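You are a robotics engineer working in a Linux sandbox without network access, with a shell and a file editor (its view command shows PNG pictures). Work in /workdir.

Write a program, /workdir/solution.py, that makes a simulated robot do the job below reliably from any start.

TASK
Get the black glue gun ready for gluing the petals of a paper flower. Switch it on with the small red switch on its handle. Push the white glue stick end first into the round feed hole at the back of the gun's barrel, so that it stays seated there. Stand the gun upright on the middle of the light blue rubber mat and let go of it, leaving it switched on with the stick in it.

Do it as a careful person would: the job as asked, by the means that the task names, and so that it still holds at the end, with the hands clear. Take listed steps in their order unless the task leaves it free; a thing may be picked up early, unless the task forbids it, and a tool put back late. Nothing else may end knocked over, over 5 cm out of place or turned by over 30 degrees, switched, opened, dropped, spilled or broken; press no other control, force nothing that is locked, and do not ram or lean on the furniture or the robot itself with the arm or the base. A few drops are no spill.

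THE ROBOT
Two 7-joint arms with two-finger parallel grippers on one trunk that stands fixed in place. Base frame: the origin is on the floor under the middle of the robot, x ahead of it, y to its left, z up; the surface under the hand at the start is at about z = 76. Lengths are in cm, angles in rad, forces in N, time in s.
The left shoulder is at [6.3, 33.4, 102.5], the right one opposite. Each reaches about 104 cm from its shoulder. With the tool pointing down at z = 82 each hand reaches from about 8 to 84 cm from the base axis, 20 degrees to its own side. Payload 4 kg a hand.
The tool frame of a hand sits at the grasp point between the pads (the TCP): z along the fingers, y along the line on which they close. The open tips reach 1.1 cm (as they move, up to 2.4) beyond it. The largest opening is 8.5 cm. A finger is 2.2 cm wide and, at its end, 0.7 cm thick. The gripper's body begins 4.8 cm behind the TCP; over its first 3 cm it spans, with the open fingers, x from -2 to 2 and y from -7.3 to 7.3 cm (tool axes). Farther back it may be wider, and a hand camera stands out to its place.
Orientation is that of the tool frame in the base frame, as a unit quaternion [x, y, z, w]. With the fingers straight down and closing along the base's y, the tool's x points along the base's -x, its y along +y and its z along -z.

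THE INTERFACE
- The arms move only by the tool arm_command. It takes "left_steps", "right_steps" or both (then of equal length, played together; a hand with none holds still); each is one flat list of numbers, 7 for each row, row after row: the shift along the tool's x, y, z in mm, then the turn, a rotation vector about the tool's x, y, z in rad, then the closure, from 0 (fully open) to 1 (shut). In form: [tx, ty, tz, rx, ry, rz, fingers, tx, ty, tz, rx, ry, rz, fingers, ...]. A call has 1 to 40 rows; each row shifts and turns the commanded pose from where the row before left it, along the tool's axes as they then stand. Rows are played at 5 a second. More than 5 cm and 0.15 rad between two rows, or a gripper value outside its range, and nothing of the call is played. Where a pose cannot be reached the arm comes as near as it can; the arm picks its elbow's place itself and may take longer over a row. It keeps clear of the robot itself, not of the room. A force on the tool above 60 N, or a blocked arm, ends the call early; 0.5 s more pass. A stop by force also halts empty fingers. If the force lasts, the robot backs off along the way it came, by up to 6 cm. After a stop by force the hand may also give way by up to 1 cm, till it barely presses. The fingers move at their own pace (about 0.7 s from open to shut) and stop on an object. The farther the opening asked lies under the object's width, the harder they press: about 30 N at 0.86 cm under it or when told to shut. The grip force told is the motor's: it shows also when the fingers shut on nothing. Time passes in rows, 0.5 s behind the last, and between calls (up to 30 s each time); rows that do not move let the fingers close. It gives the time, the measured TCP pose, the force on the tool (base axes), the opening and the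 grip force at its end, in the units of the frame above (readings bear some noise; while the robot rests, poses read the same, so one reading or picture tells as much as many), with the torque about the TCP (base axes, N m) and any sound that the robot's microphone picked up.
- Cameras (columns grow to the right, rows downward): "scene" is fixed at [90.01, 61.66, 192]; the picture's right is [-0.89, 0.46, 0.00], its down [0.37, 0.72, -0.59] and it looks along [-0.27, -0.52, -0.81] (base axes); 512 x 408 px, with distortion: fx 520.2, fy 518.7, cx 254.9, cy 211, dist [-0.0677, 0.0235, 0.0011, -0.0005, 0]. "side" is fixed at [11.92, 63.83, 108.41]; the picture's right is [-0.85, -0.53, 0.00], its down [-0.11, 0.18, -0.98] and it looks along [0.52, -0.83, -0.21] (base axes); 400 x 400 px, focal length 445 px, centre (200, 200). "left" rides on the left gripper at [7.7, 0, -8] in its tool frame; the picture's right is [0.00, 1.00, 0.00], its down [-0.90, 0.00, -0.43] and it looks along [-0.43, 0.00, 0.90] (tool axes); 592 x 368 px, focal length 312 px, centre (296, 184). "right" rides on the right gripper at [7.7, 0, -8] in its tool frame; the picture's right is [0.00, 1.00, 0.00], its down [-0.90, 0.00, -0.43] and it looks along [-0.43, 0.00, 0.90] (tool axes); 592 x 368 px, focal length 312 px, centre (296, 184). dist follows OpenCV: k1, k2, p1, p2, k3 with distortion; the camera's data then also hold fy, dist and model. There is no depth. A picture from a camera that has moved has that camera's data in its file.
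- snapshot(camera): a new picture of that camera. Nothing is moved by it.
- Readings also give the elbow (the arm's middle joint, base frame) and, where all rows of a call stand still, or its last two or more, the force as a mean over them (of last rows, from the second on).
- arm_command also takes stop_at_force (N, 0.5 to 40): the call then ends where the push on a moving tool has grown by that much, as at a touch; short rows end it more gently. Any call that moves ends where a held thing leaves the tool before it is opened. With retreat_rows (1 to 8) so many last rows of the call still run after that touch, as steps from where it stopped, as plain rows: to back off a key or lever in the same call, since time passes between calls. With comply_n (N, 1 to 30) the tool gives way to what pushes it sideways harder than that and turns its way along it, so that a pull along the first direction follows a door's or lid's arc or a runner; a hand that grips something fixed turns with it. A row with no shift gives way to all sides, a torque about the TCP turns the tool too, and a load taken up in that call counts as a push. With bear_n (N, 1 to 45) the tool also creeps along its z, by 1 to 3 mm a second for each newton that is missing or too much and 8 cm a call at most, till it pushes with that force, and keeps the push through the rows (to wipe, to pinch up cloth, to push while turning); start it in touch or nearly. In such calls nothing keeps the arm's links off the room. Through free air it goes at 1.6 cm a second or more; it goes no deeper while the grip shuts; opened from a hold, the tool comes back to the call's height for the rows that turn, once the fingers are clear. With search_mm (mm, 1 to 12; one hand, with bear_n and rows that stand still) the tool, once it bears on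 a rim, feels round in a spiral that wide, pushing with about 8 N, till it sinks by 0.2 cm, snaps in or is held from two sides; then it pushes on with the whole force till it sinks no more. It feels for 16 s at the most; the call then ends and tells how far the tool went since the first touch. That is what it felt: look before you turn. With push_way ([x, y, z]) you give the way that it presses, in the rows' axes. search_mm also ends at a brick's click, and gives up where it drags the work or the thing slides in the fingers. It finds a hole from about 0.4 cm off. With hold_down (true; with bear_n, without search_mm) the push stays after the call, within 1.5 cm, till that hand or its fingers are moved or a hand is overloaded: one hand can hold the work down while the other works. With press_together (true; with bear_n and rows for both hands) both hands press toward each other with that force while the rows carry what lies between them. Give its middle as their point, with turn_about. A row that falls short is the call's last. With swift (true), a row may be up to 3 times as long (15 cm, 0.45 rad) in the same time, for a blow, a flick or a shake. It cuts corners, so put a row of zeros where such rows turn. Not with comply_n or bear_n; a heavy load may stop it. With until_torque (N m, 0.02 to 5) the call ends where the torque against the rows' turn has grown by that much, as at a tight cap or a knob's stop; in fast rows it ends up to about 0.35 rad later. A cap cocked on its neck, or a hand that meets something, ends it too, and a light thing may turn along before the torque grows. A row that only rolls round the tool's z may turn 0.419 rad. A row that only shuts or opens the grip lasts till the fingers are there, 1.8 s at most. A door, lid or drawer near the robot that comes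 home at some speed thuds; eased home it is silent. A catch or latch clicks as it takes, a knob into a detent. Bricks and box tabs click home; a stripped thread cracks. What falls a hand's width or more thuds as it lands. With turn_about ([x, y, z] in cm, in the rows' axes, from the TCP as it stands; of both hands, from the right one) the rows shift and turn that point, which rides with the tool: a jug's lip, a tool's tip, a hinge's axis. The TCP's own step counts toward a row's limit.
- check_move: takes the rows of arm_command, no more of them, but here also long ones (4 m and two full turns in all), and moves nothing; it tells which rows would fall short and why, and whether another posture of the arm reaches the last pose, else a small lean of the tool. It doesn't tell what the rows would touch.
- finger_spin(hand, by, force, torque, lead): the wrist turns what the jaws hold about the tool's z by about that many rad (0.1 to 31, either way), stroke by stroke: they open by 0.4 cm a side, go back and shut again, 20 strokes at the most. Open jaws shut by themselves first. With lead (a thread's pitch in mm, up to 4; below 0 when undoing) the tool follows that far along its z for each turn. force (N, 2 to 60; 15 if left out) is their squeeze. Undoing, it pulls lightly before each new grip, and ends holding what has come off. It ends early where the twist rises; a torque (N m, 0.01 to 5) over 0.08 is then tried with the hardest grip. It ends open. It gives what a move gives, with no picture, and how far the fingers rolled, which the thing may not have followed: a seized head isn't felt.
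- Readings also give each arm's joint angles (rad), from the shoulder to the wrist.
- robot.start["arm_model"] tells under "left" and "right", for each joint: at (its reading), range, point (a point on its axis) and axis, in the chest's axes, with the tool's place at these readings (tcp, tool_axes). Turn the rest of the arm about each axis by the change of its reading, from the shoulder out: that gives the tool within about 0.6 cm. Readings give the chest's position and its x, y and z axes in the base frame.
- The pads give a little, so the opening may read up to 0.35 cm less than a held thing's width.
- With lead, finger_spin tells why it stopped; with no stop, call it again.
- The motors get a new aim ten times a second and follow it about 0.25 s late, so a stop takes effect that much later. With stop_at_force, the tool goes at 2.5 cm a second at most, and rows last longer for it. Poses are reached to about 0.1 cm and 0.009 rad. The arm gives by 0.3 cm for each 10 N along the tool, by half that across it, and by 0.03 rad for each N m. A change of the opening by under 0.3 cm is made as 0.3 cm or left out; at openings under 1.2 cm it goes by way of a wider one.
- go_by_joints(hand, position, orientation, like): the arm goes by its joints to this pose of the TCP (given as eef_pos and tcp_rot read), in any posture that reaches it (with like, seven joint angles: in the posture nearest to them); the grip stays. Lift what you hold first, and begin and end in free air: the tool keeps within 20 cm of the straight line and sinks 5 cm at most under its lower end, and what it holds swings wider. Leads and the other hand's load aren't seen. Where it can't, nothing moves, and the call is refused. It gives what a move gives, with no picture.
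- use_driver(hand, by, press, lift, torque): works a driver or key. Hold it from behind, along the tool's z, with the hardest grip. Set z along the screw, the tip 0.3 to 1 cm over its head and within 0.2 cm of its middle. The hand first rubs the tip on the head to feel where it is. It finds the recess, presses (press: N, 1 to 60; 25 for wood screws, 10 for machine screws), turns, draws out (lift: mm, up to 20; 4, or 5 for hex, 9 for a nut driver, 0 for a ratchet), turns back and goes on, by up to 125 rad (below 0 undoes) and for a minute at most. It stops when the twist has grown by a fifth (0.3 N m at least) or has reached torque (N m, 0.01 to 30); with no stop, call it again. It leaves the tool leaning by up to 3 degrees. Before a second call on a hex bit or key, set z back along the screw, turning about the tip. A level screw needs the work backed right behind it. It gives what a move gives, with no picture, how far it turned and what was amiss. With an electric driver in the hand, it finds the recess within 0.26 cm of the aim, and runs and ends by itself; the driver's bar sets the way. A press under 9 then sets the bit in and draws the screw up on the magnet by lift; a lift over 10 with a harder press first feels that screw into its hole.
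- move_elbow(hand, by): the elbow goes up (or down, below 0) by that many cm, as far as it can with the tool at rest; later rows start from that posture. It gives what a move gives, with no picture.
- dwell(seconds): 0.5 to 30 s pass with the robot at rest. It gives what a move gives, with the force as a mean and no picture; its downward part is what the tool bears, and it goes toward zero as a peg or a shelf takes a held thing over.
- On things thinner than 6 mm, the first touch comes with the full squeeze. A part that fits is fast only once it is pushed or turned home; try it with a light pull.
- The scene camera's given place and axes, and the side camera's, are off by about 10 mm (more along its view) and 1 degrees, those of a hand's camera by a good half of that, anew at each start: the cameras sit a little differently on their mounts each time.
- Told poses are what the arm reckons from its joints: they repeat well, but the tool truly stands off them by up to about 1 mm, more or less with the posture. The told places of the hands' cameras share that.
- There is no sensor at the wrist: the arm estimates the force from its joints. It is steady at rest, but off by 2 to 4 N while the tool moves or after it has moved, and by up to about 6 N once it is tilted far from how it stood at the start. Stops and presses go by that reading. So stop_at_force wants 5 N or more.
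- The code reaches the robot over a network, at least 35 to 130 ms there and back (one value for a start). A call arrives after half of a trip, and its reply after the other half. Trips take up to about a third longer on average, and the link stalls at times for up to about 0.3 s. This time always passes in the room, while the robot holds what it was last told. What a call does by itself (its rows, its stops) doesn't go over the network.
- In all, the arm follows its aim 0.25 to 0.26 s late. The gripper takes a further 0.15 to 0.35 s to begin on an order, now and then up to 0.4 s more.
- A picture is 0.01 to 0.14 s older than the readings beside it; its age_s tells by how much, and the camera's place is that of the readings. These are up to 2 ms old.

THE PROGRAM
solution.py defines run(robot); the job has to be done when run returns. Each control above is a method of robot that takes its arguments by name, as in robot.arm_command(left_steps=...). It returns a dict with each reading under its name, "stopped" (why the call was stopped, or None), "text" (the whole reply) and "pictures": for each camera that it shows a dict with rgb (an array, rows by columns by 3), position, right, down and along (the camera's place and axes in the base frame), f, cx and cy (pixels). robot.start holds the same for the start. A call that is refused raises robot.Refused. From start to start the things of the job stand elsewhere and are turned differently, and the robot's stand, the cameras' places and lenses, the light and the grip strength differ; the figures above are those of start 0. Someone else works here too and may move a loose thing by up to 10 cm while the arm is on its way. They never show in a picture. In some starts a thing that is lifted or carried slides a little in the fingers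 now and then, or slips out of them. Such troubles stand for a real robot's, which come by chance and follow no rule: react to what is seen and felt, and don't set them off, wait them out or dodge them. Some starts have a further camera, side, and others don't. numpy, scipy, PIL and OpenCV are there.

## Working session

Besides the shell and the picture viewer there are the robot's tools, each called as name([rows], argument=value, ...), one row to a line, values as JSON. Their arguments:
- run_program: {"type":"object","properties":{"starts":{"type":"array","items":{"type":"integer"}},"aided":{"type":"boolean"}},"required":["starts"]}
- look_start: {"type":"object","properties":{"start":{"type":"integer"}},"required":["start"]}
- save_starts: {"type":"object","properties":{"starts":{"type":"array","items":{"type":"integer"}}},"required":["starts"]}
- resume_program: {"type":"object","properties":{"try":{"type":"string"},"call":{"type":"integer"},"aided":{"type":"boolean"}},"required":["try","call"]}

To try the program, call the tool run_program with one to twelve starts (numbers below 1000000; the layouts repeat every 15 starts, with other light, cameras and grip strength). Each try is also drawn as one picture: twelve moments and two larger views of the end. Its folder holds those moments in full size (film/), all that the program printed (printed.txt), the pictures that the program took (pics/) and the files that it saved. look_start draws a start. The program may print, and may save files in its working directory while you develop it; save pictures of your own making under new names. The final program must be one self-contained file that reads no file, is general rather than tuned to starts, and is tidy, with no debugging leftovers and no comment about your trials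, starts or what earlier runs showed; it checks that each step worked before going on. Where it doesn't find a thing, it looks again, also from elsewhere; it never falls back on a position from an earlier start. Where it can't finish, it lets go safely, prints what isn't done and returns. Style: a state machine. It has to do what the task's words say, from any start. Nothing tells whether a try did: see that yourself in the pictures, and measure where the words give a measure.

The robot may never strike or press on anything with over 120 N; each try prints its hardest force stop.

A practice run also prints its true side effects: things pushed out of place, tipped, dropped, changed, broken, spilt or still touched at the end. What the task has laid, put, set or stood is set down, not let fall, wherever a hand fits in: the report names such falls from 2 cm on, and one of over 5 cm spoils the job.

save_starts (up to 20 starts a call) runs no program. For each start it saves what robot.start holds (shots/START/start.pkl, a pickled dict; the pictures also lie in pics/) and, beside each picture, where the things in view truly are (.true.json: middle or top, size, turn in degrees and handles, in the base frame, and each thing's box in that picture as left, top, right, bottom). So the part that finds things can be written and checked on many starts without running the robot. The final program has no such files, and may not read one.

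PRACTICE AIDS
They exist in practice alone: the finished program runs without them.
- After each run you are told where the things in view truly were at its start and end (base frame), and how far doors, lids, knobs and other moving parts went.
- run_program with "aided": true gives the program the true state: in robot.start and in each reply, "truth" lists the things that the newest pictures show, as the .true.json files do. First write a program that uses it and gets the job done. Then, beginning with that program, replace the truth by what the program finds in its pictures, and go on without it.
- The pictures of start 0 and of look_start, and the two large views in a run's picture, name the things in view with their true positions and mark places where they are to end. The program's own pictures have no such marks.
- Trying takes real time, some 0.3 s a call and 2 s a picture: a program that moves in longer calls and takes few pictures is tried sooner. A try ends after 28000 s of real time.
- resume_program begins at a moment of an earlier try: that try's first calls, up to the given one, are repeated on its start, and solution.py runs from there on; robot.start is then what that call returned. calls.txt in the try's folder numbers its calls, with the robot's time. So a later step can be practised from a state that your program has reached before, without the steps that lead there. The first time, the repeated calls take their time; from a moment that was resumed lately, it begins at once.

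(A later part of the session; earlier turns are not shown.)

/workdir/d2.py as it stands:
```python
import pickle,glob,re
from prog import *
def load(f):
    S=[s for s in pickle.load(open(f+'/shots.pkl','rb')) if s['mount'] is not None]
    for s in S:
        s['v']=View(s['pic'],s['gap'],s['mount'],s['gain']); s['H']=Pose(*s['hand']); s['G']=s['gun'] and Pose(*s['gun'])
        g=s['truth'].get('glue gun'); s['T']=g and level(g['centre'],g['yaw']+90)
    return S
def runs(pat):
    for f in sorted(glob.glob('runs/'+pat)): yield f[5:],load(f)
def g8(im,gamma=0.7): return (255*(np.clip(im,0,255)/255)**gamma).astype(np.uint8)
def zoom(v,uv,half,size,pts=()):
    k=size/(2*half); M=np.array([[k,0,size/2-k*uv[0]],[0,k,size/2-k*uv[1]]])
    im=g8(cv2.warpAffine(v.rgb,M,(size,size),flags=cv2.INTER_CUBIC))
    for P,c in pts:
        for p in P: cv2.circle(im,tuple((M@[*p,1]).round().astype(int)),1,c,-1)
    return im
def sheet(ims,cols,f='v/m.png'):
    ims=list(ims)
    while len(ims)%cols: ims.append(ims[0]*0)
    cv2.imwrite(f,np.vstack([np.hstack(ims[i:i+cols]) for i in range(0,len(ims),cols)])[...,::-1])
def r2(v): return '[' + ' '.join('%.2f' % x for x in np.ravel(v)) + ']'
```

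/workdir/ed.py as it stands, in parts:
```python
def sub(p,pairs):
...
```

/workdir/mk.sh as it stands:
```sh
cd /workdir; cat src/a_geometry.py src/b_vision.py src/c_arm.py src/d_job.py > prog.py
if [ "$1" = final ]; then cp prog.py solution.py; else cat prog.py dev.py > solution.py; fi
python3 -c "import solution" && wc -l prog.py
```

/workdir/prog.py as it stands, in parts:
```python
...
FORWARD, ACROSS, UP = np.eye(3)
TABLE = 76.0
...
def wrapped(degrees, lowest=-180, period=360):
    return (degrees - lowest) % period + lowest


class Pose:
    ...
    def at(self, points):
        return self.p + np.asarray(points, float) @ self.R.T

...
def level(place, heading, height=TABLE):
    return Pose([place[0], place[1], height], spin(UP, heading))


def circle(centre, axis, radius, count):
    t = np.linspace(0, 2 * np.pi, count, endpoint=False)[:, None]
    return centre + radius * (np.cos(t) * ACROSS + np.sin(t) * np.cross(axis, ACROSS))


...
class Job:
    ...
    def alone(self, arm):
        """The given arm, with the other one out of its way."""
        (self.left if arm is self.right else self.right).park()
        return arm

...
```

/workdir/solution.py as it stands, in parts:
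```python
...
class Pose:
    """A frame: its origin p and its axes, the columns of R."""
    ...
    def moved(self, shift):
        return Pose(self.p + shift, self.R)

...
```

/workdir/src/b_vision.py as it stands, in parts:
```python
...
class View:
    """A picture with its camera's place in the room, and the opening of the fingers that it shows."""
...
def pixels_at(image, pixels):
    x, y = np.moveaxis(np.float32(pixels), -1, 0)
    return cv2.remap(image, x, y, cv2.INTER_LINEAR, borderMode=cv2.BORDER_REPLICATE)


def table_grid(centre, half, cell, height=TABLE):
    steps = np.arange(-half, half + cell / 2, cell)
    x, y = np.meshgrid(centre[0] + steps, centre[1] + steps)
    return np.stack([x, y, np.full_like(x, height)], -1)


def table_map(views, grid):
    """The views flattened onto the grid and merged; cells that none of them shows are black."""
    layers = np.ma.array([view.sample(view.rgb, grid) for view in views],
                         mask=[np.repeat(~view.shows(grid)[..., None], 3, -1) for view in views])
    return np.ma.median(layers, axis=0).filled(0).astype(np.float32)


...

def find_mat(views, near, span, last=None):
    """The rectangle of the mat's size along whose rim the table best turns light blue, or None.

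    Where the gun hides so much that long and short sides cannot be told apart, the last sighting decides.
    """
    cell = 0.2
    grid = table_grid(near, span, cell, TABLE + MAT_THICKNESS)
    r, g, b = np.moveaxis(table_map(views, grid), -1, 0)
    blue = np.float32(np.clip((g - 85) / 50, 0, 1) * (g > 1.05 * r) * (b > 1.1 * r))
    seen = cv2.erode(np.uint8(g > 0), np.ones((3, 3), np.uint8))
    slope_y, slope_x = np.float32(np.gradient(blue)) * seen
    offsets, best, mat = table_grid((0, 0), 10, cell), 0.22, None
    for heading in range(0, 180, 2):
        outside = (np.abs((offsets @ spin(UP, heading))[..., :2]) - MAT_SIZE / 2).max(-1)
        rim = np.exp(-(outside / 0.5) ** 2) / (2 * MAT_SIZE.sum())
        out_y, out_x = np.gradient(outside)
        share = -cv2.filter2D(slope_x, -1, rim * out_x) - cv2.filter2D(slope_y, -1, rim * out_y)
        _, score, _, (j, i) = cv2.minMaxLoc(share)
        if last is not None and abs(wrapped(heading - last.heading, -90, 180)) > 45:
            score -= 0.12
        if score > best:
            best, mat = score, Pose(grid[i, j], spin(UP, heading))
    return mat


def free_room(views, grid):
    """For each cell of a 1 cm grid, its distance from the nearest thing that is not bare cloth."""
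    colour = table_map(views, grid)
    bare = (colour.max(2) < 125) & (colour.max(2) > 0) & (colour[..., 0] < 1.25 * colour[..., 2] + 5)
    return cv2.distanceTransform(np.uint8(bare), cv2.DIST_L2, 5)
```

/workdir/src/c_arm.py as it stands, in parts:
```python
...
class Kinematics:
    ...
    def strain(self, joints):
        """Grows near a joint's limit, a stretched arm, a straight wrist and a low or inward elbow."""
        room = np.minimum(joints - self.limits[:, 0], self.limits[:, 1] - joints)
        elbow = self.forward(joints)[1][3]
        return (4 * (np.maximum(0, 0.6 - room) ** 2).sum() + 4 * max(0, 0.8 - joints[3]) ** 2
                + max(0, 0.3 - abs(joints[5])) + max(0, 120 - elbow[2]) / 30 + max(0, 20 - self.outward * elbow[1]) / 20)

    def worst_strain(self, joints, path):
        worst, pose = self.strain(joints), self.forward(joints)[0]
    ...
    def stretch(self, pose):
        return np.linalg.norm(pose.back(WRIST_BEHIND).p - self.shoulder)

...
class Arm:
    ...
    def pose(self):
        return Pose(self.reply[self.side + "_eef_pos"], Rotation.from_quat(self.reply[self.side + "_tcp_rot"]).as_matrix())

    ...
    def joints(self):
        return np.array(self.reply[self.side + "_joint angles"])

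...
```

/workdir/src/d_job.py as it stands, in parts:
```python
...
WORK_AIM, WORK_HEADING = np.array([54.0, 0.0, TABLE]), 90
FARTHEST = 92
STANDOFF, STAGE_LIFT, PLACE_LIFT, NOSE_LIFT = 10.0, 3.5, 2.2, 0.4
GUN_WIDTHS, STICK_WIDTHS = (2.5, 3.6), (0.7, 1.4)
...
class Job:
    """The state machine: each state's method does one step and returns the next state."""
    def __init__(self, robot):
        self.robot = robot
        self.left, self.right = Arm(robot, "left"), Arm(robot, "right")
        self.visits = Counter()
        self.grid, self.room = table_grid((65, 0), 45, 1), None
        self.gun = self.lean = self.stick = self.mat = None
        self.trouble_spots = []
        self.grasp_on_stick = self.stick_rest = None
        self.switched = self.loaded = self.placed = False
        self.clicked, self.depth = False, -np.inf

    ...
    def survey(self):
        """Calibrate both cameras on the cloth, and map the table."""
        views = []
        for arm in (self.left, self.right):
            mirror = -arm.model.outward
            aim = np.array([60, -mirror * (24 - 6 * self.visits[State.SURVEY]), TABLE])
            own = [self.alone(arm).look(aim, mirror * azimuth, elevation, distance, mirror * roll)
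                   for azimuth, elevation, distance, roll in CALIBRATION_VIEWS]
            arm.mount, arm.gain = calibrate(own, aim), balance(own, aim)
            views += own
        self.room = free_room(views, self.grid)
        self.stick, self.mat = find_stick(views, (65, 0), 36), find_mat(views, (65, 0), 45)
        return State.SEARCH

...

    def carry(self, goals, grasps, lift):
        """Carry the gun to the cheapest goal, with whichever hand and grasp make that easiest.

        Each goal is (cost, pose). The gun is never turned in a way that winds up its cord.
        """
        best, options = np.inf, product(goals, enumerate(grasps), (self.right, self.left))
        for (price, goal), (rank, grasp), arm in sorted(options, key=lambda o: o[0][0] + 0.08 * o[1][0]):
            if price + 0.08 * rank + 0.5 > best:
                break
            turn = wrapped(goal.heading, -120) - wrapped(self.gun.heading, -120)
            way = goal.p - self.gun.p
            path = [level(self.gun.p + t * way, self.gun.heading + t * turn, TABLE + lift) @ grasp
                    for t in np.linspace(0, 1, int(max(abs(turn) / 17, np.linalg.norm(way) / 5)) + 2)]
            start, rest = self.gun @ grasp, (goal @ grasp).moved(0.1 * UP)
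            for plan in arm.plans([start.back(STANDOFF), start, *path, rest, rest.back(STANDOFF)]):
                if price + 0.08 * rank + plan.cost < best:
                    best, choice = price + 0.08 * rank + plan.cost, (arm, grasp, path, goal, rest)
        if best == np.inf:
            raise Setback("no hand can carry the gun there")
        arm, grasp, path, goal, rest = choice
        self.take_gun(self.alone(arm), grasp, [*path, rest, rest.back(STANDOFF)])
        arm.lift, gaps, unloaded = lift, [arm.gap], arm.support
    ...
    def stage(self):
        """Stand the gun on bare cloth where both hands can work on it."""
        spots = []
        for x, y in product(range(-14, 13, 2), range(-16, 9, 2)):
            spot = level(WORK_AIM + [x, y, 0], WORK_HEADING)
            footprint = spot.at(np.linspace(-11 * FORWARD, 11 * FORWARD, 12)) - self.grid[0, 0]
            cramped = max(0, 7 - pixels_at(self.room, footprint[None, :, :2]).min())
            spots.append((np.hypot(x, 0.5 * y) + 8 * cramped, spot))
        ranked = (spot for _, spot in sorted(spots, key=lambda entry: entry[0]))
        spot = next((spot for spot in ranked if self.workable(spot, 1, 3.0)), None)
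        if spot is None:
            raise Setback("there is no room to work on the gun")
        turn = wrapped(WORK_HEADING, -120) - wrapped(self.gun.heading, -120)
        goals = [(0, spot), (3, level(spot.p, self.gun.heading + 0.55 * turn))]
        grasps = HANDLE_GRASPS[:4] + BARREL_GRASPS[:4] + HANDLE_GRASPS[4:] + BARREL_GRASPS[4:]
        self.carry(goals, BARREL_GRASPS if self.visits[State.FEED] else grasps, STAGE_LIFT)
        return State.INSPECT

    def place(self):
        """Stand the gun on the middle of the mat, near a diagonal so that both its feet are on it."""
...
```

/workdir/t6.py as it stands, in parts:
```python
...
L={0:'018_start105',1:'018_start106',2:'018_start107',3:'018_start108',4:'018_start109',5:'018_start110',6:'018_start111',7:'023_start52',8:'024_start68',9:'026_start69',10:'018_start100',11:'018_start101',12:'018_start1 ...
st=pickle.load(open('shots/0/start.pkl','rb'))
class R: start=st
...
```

View /workdir/v/m.png

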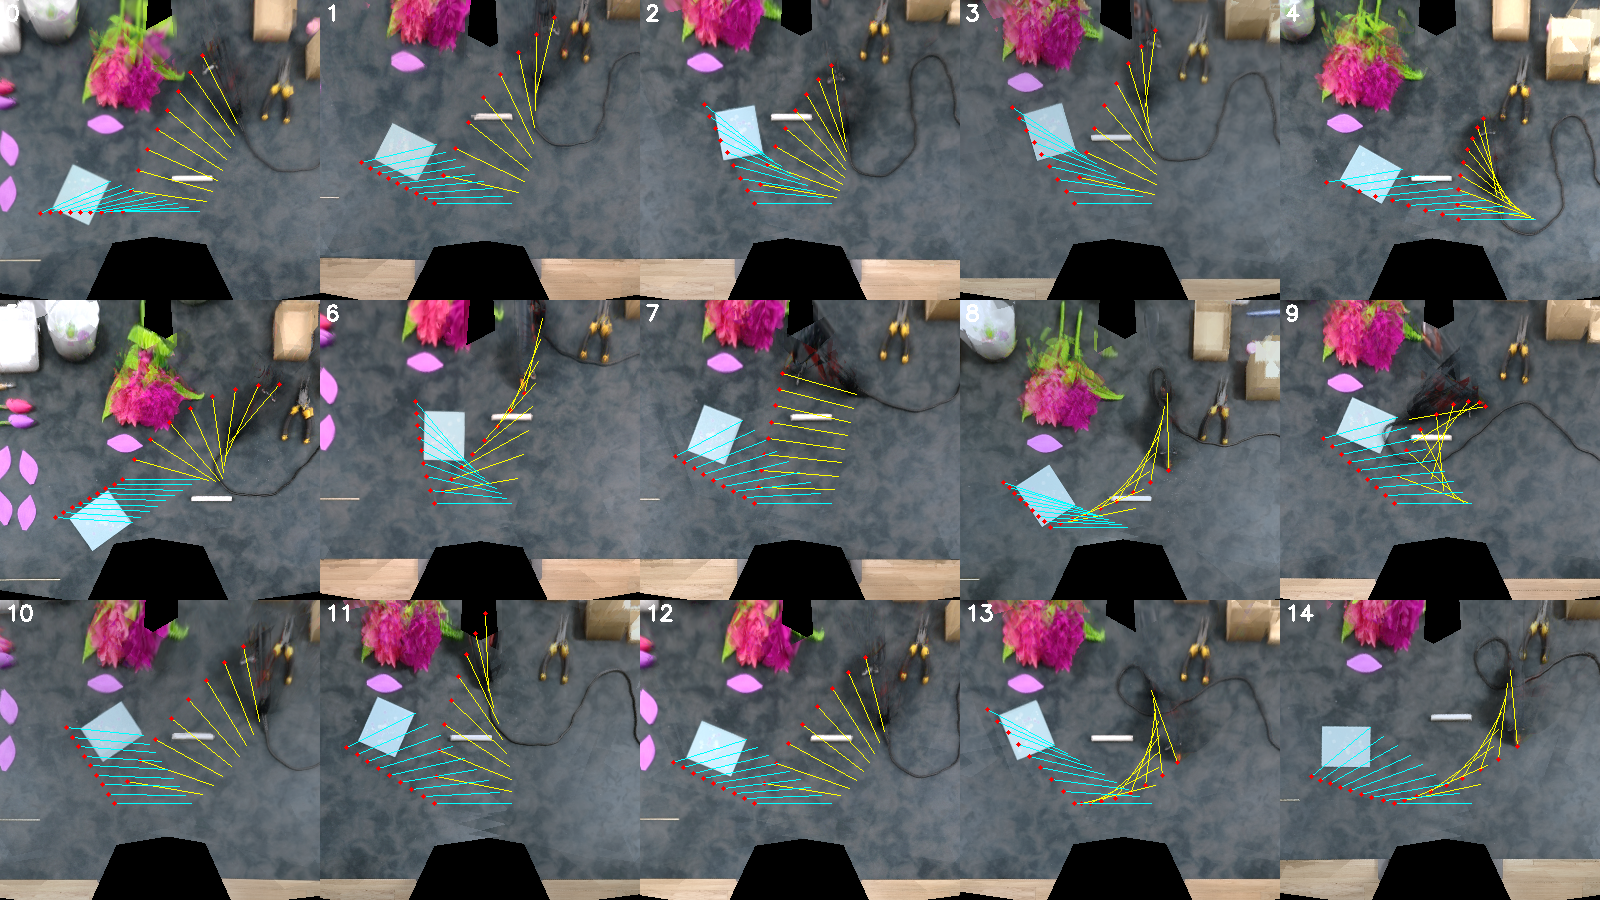

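```bash
cd /workdir && python3 - <<'E'
from ed import sub
sub('src/b_vision.py',[
(("def free_room(views, grid):","    return cv2.distanceTransform(np.uint8(bare), cv2.DIST_L2, 5)\n"),
'''def free_room(views, grid):
    """For each cell of a 1 cm grid, its distance from anything but bare cloth, and from the bulky things alone."""
    colour = table_map(views, grid)
    bare = (colour.max(2) < 125) & (colour.max(2) > 0) & (colour[..., 0] < 1.25 * colour[..., 2] + 5)
    low = cv2.morphologyEx(np.uint8(bare | (light_blue(colour) > 0)), cv2.MORPH_CLOSE, np.ones((5, 5), np.uint8))
    return [cv2.distanceTransform(np.uint8(free), cv2.DIST_L2, 5) for free in (bare, low)]
'''),
('''    r, g, b = np.moveaxis(table_map(views, grid), -1, 0)
    blue = np.float32(np.clip((g - 85) / 50, 0, 1) * (g > 1.05 * r) * (b > 1.1 * r))
    seen = cv2.erode(np.uint8(g > 0), np.ones((3, 3), np.uint8))
    slope_y, slope_x = np.float32(np.gradient(blue)) * seen
''','''    colour = table_map(views, grid)
    seen = cv2.erode(np.uint8(colour[..., 1] > 0), np.ones((3, 3), np.uint8))
    slope_y, slope_x = np.float32(np.gradient(light_blue(colour))) * seen
'''),
('''def find_mat(views, near, span, last=None):''','''def light_blue(colour):
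    r, g, b = np.moveaxis(colour, -1, 0)
    return np.float32(np.clip((g - 85) / 50, 0, 1) * (g > 1.05 * r) * (b > 1.1 * r))


def find_mat(views, near, span, last=None):'''),
])
E
tail -22 src/b_vision.py; cat ed.py
```

```text
    for heading in range(0, 180, 2):
        outside = (np.abs((offsets @ spin(UP, heading))[..., :2]) - MAT_SIZE / 2).max(-1)
        rim = np.exp(-(outside / 0.5) ** 2) / (2 * MAT_SIZE.sum())
        out_y, out_x = np.gradient(outside)
        share = -cv2.filter2D(slope_x, -1, rim * out_x) - cv2.filter2D(slope_y, -1, rim * out_y)
        _, score, _, (j, i) = cv2.minMaxLoc(share)
        if last is not None and abs(wrapped(heading - last.heading, -90, 180)) > 45:
            score -= 0.12
        if score > best:
            best, mat = score, Pose(grid[i, j], spin(UP, heading))
    return mat


def free_room(views, grid):
    """For each cell of a 1 cm grid, its distance from anything but bare cloth, and from the bulky things alone."""
    colour = table_map(views, grid)
    bare = (colour.max(2) < 125) & (colour.max(2) > 0) & (colour[..., 0] < 1.25 * colour[..., 2] + 5)
    low = cv2.morphologyEx(np.uint8(bare | (light_blue(colour) > 0)), cv2.MORPH_CLOSE, np.ones((5, 5), np.uint8))
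    return [cv2.distanceTransform(np.uint8(free), cv2.DIST_L2, 5) for free in (bare, low)]
    return cv2.distanceTransform(np.uint8(bare), cv2.DIST_L2, 5)


def sub(p,pairs):
    s=open(p).read()
    for a,b in pairs:
        if isinstance(a,tuple):
            i=s.index(a[0]); j=s.index(a[1],i); s=s[:i]+b+s[j:]
        else:
            assert s.count(a)==1,(a,s.count(a)); s=s.replace(a,b)
    open(p,'w').write(s)
```

```bash
cd /workdir && python3 - <<'E'
from ed import sub
sub('src/b_vision.py',[("    return cv2.distanceTransform(np.uint8(bare), cv2.DIST_L2, 5)\n","")])
sub('src/d_job.py',[
("self.grid, self.room = table_grid((65, 0), 45, 1), None","self.grid, self.room, self.airway = table_grid((65, 0), 45, 1), None, None"),
("self.room = free_room(views, self.grid)","self.room, self.airway = free_room(views, self.grid)"),
(("    def carry(self, goals, grasps, lift):","            start, rest = self.gun @ grasp"),
'''    def cramped(self, gun, room):
        """By how much a gun at this pose is too near to the things in a map of distances."""
        footprint = gun.at(np.linspace(-11 * FORWARD, 11 * FORWARD, 12)) - self.grid[0, 0]
        return max(0, ELBOW_ROOM - pixels_at(room, footprint[None, :, :2]).min())

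    def route(self, goal, lift):
        """The gun's poses on a way to the goal that curves round bulky things and does not wind up its cord."""
        turn = wrapped(goal.heading, -120) - wrapped(self.gun.heading, -120)
        way = goal.p - self.gun.p
        shares = np.linspace(0, 1, int(max(abs(turn) / 17, np.linalg.norm(way) / 5)) + 2)

        def curve(bulge):
            return [level(self.gun.p[:2] + t * way[:2] + np.sin(np.pi * t) * np.array(bulge),
                          self.gun.heading + t * turn, TABLE + lift) for t in shares]

        def cost(bulge):
            return np.hypot(*bulge) + 2 * sum(self.cramped(gun, self.airway) for gun in curve(bulge))

        return curve(min(product(range(-9, 10, 3), repeat=2), key=cost))

    def carry(self, goals, grasps, lift):
        """Carry the gun to one of the priced goals, with whichever hand and grasp make that easiest."""
        trips = [(price, goal, self.route(goal, lift)) for price, goal in goals]
        best, options = np.inf, product(trips, enumerate(grasps), (self.right, self.left))
        for (price, goal, route), (rank, grasp), arm in sorted(options, key=lambda o: o[0][0] + 0.08 * o[1][0]):
            if price + 0.08 * rank + 0.5 > best:
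                break
            path = [gun @ grasp for gun in route]
'''),
('''            footprint = spot.at(np.linspace(-11 * FORWARD, 11 * FORWARD, 12)) - self.grid[0, 0]
            cramped = max(0, 7 - pixels_at(self.room, footprint[None, :, :2]).min())
            spots.append((np.hypot(x, 0.5 * y) + 8 * cramped, spot))
''','''            spots.append((np.hypot(x, 0.5 * y) + 8 * self.cramped(spot, self.room), spot))
'''),
("FARTHEST = 92\n","FARTHEST, ELBOW_ROOM = 92, 7\n"),
])
E
sed -i 's/ELBOW_ROOM/SIDE_ROOM/g' src/d_job.py; sh mk.sh; cat > t7.py <<'E'
from d2 import *
import time
D=pickle.load(open('lay.pkl','rb'))
st=pickle.load(open('shots/0/start.pkl','rb'))
class R: start=st
ims=[]
def px(p): return tuple(int(v) for v in ((np.array(p[:2])-[20,-45])*4).round())
for k,d in D.items():
    j=Job(R); j.stick,j.gun,j.mat=d['stick'],d['gun'],d['mat']; j.room,j.airway=free_room([View(*a) for a in d['V']],j.grid)
    got=[]; j.carry=lambda goals,*a: got.append(goals); j.stage(); spot=got[0][0][1]
    t=time.time(); r1=j.route(spot,3); t=time.time()-t
    j.gun=spot; j.place(); goal=min(got[1],key=lambda g:g[0])[1]; r2_=j.route(goal,3)
    im=g8(d['map']).copy()
    m=cv2.resize(np.uint8(j.airway==0),None,fx=4,fy=4,interpolation=0)[2:363,2:363]
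    cv2.drawContours(im,cv2.findContours(m,cv2.RETR_LIST,1)[0],-1,(0,255,0),1)
    for r,c in ((r1,(255,255,0)),(r2_,(0,255,255))):
        for g in r:
            cv2.line(im,px(g.at([-8,0,0])),px(g.at([11.2,0,0])),c,1); cv2.circle(im,px(g.at([11.2,0,0])),2,(255,0,0),-1)
    print(k,'%.2fs'%t,r2([j.cramped(g,j.airway) for g in r1]),r2([j.cramped(g,j.airway) for g in r2_]))
    im=np.ascontiguousarray(np.rot90(im[20:340,40:340].transpose(1,0,2),2))
    cv2.putText(im,str(k),(5,20),0,0.7,(255,255,255),2); ims.append(im)
sheet(ims,5)
E
python3 t7.py | sed 's/0\.00/0/g'
```

```text
1227 prog.py
0 0.02s [0 0 0 0 0 0 0 0] [0 0 0 0 0 0]
1 0.03s [0 0 0.29 0 0 0 0 0 0] [0 0 0 0 0 0]
2 0.02s [0 0 0 0 0 0 0] [0 0 0 0 0 0]
3 0.03s [0 0.76 0 0 0 0 0 0] [0 0 0 0 0 0]
4 0.02s [0 0 0 0 0 1.00] [1.00 0 0 0 0 0 0 0 0]
5 0.05s [0.56 0 0 0 0 0.60 0 0 0] [0 0 0 0.11 2.94]
6 0.05s [0 0 0 0 0 0 0 0 0 0] [0 0 0 0 0]
7 0.03s [0 0 0 0 0 0 0 0] [0 0 0 0 0 0 0]
8 0.04s [0 0 0 0 0 0 0 3.00] [3.00 0 0 0]
9 0.06s [0 0 0 0 0 0 0 0 0 0 0 0] [0 0 0 0 0 0 0]
10 0.03s [0 0 0 0 0 0 0 0 0] [0 0 0 0 0 0]
11 0.03s [7.00 6.25 0 0 0 0 0 0 0] [0 0 0 0 0 0 0]
12 0.03s [0 0 0 0 0 0 0 0] [0 0 0 0 0 0]
13 0.03s [0 0 0 0 0 0 0 0] [0 0 0 0 0 0 0]
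14 0.03s [0 0 0 0 0 0 0 0] [0 0 0 0 0 0 0]
```

View /workdir/v/m.png

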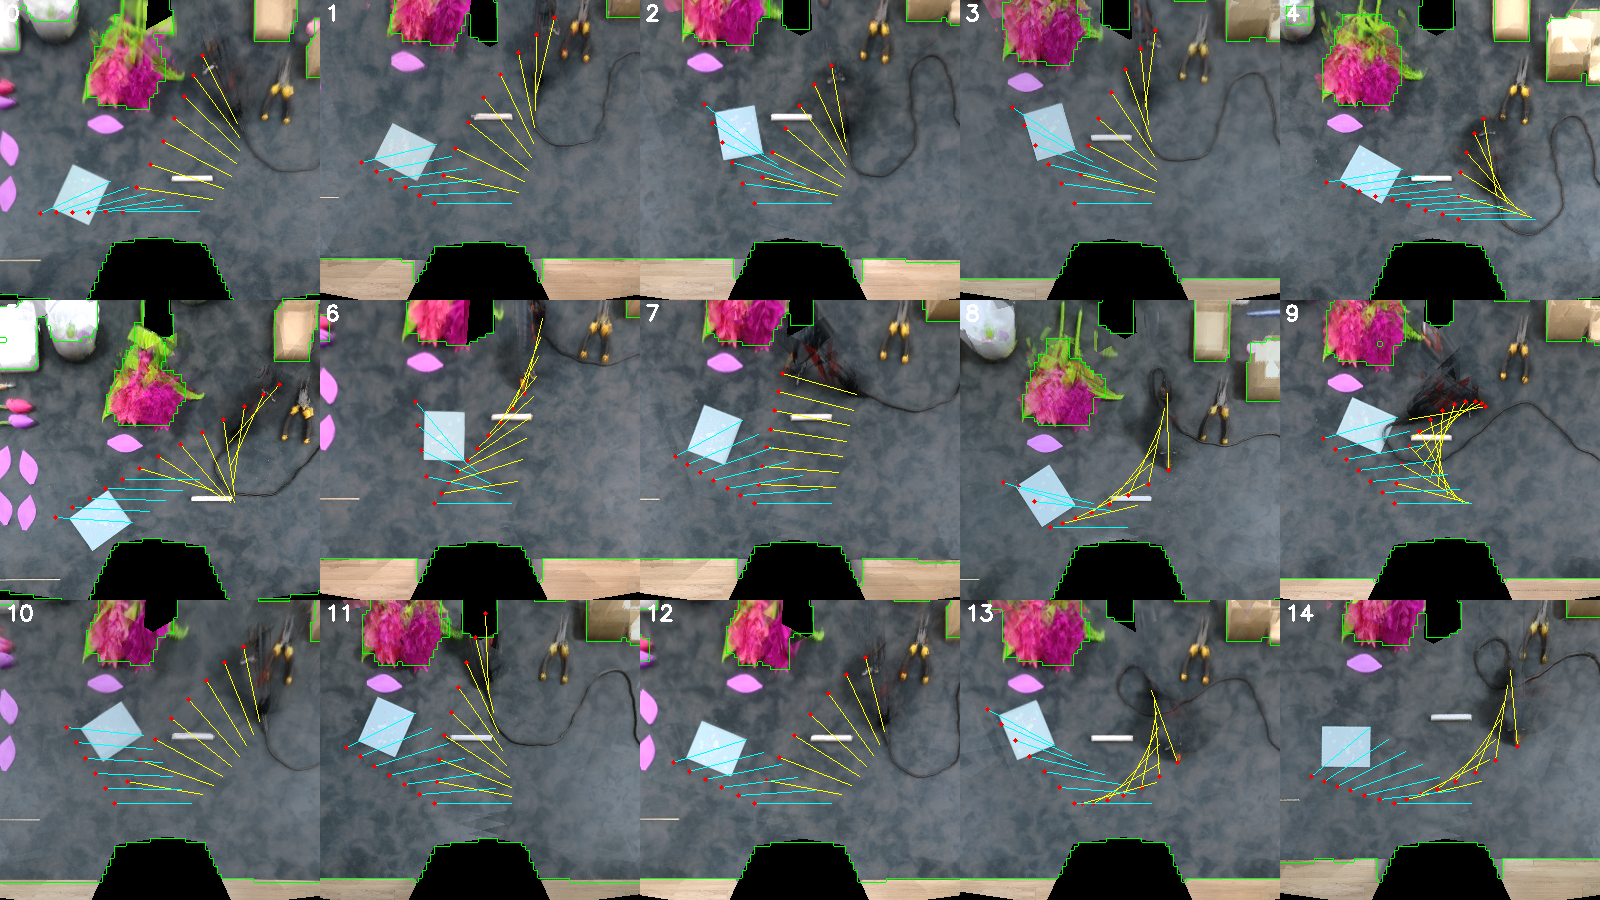

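```bash
cd /workdir
sh mk.sh final; awk 'length>120{print FILENAME": "FNR": "length}' src/*.py; python3 -m pyflakes solution.py 2>&1 | head; python3 - <<'E'
import re,ast
s=open('solution.py').read()
t=ast.parse(s)
names=set()
for n in ast.walk(t):
    if isinstance(n,(ast.FunctionDef,ast.ClassDef)): names.add(n.name)
    if isinstance(n,ast.Name) and isinstance(n.ctx,ast.Store): names.add(n.id)
    if isinstance(n,ast.Attribute) and isinstance(n.ctx,ast.Store): names.add(n.attr)
    if isinstance(n,ast.arg): names.add(n.arg)
    if isinstance(n,ast.alias): names.add(n.asname or n.name)
for k in sorted(names):
    if len(re.findall(r'\b'+k+r'\b',s))<2: print('once',k)
E
grep -n "" src/c_arm.py | awk 'length>124' ; grep -n "" src/d_job.py | awk 'length>124'
```

```text
1227 prog.py
src/c_arm.py: 51: 121
src/c_arm.py: 93: 123
src/c_arm.py: 151: 124
python3.13: No module named pyflakes
once __matmul__
93:        return Pose(self.reply[self.side + "_eef_pos"], Rotation.from_quat(self.reply[self.side + "_tcp_rot"]).as_matrix())
151:        return next((pose.moved(k * inward) for k in range(30) if self.model.stretch(pose.moved(k * inward)) < reach), pose)
```

```bash
cd /workdir && python3 - <<'E'
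from ed import sub
sub('src/c_arm.py',[
('''        return Pose(self.reply[self.side + "_eef_pos"], Rotation.from_quat(self.reply[self.side + "_tcp_rot"]).as_matrix())
''','''        turn = Rotation.from_quat(self.reply[self.side + "_tcp_rot"])
        return Pose(self.reply[self.side + "_eef_pos"], turn.as_matrix())
'''),
('''        return next((pose.moved(k * inward) for k in range(30) if self.model.stretch(pose.moved(k * inward)) < reach), pose)
''','''        drawn = (pose.moved(k * inward) for k in range(30))
        return next((near for near in drawn if self.model.stretch(near) < reach), pose)
'''),
('''        return (4 * (np.maximum(0, 0.6 - room) ** 2).sum() + 4 * max(0, 0.8 - joints[3]) ** 2
                + max(0, 0.3 - abs(joints[5])) + max(0, 120 - elbow[2]) / 30 + max(0, 20 - self.outward * elbow[1]) / 20)
''','''        return (4 * (np.maximum(0, 0.6 - room) ** 2).sum() + 4 * max(0, 0.8 - joints[3]) ** 2
                + max(0, 0.3 - abs(joints[5]))
                + max(0, 120 - elbow[2]) / 30 + max(0, 20 - self.outward * elbow[1]) / 20)
'''),
])
E
sh mk.sh final; awk 'length>120{print FILENAME": "FNR": "length}' solution.py; grep -n "open(\|pickle\|truth" solution.py; cp solution.py final_a.py
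```

```text
1230 prog.py
```

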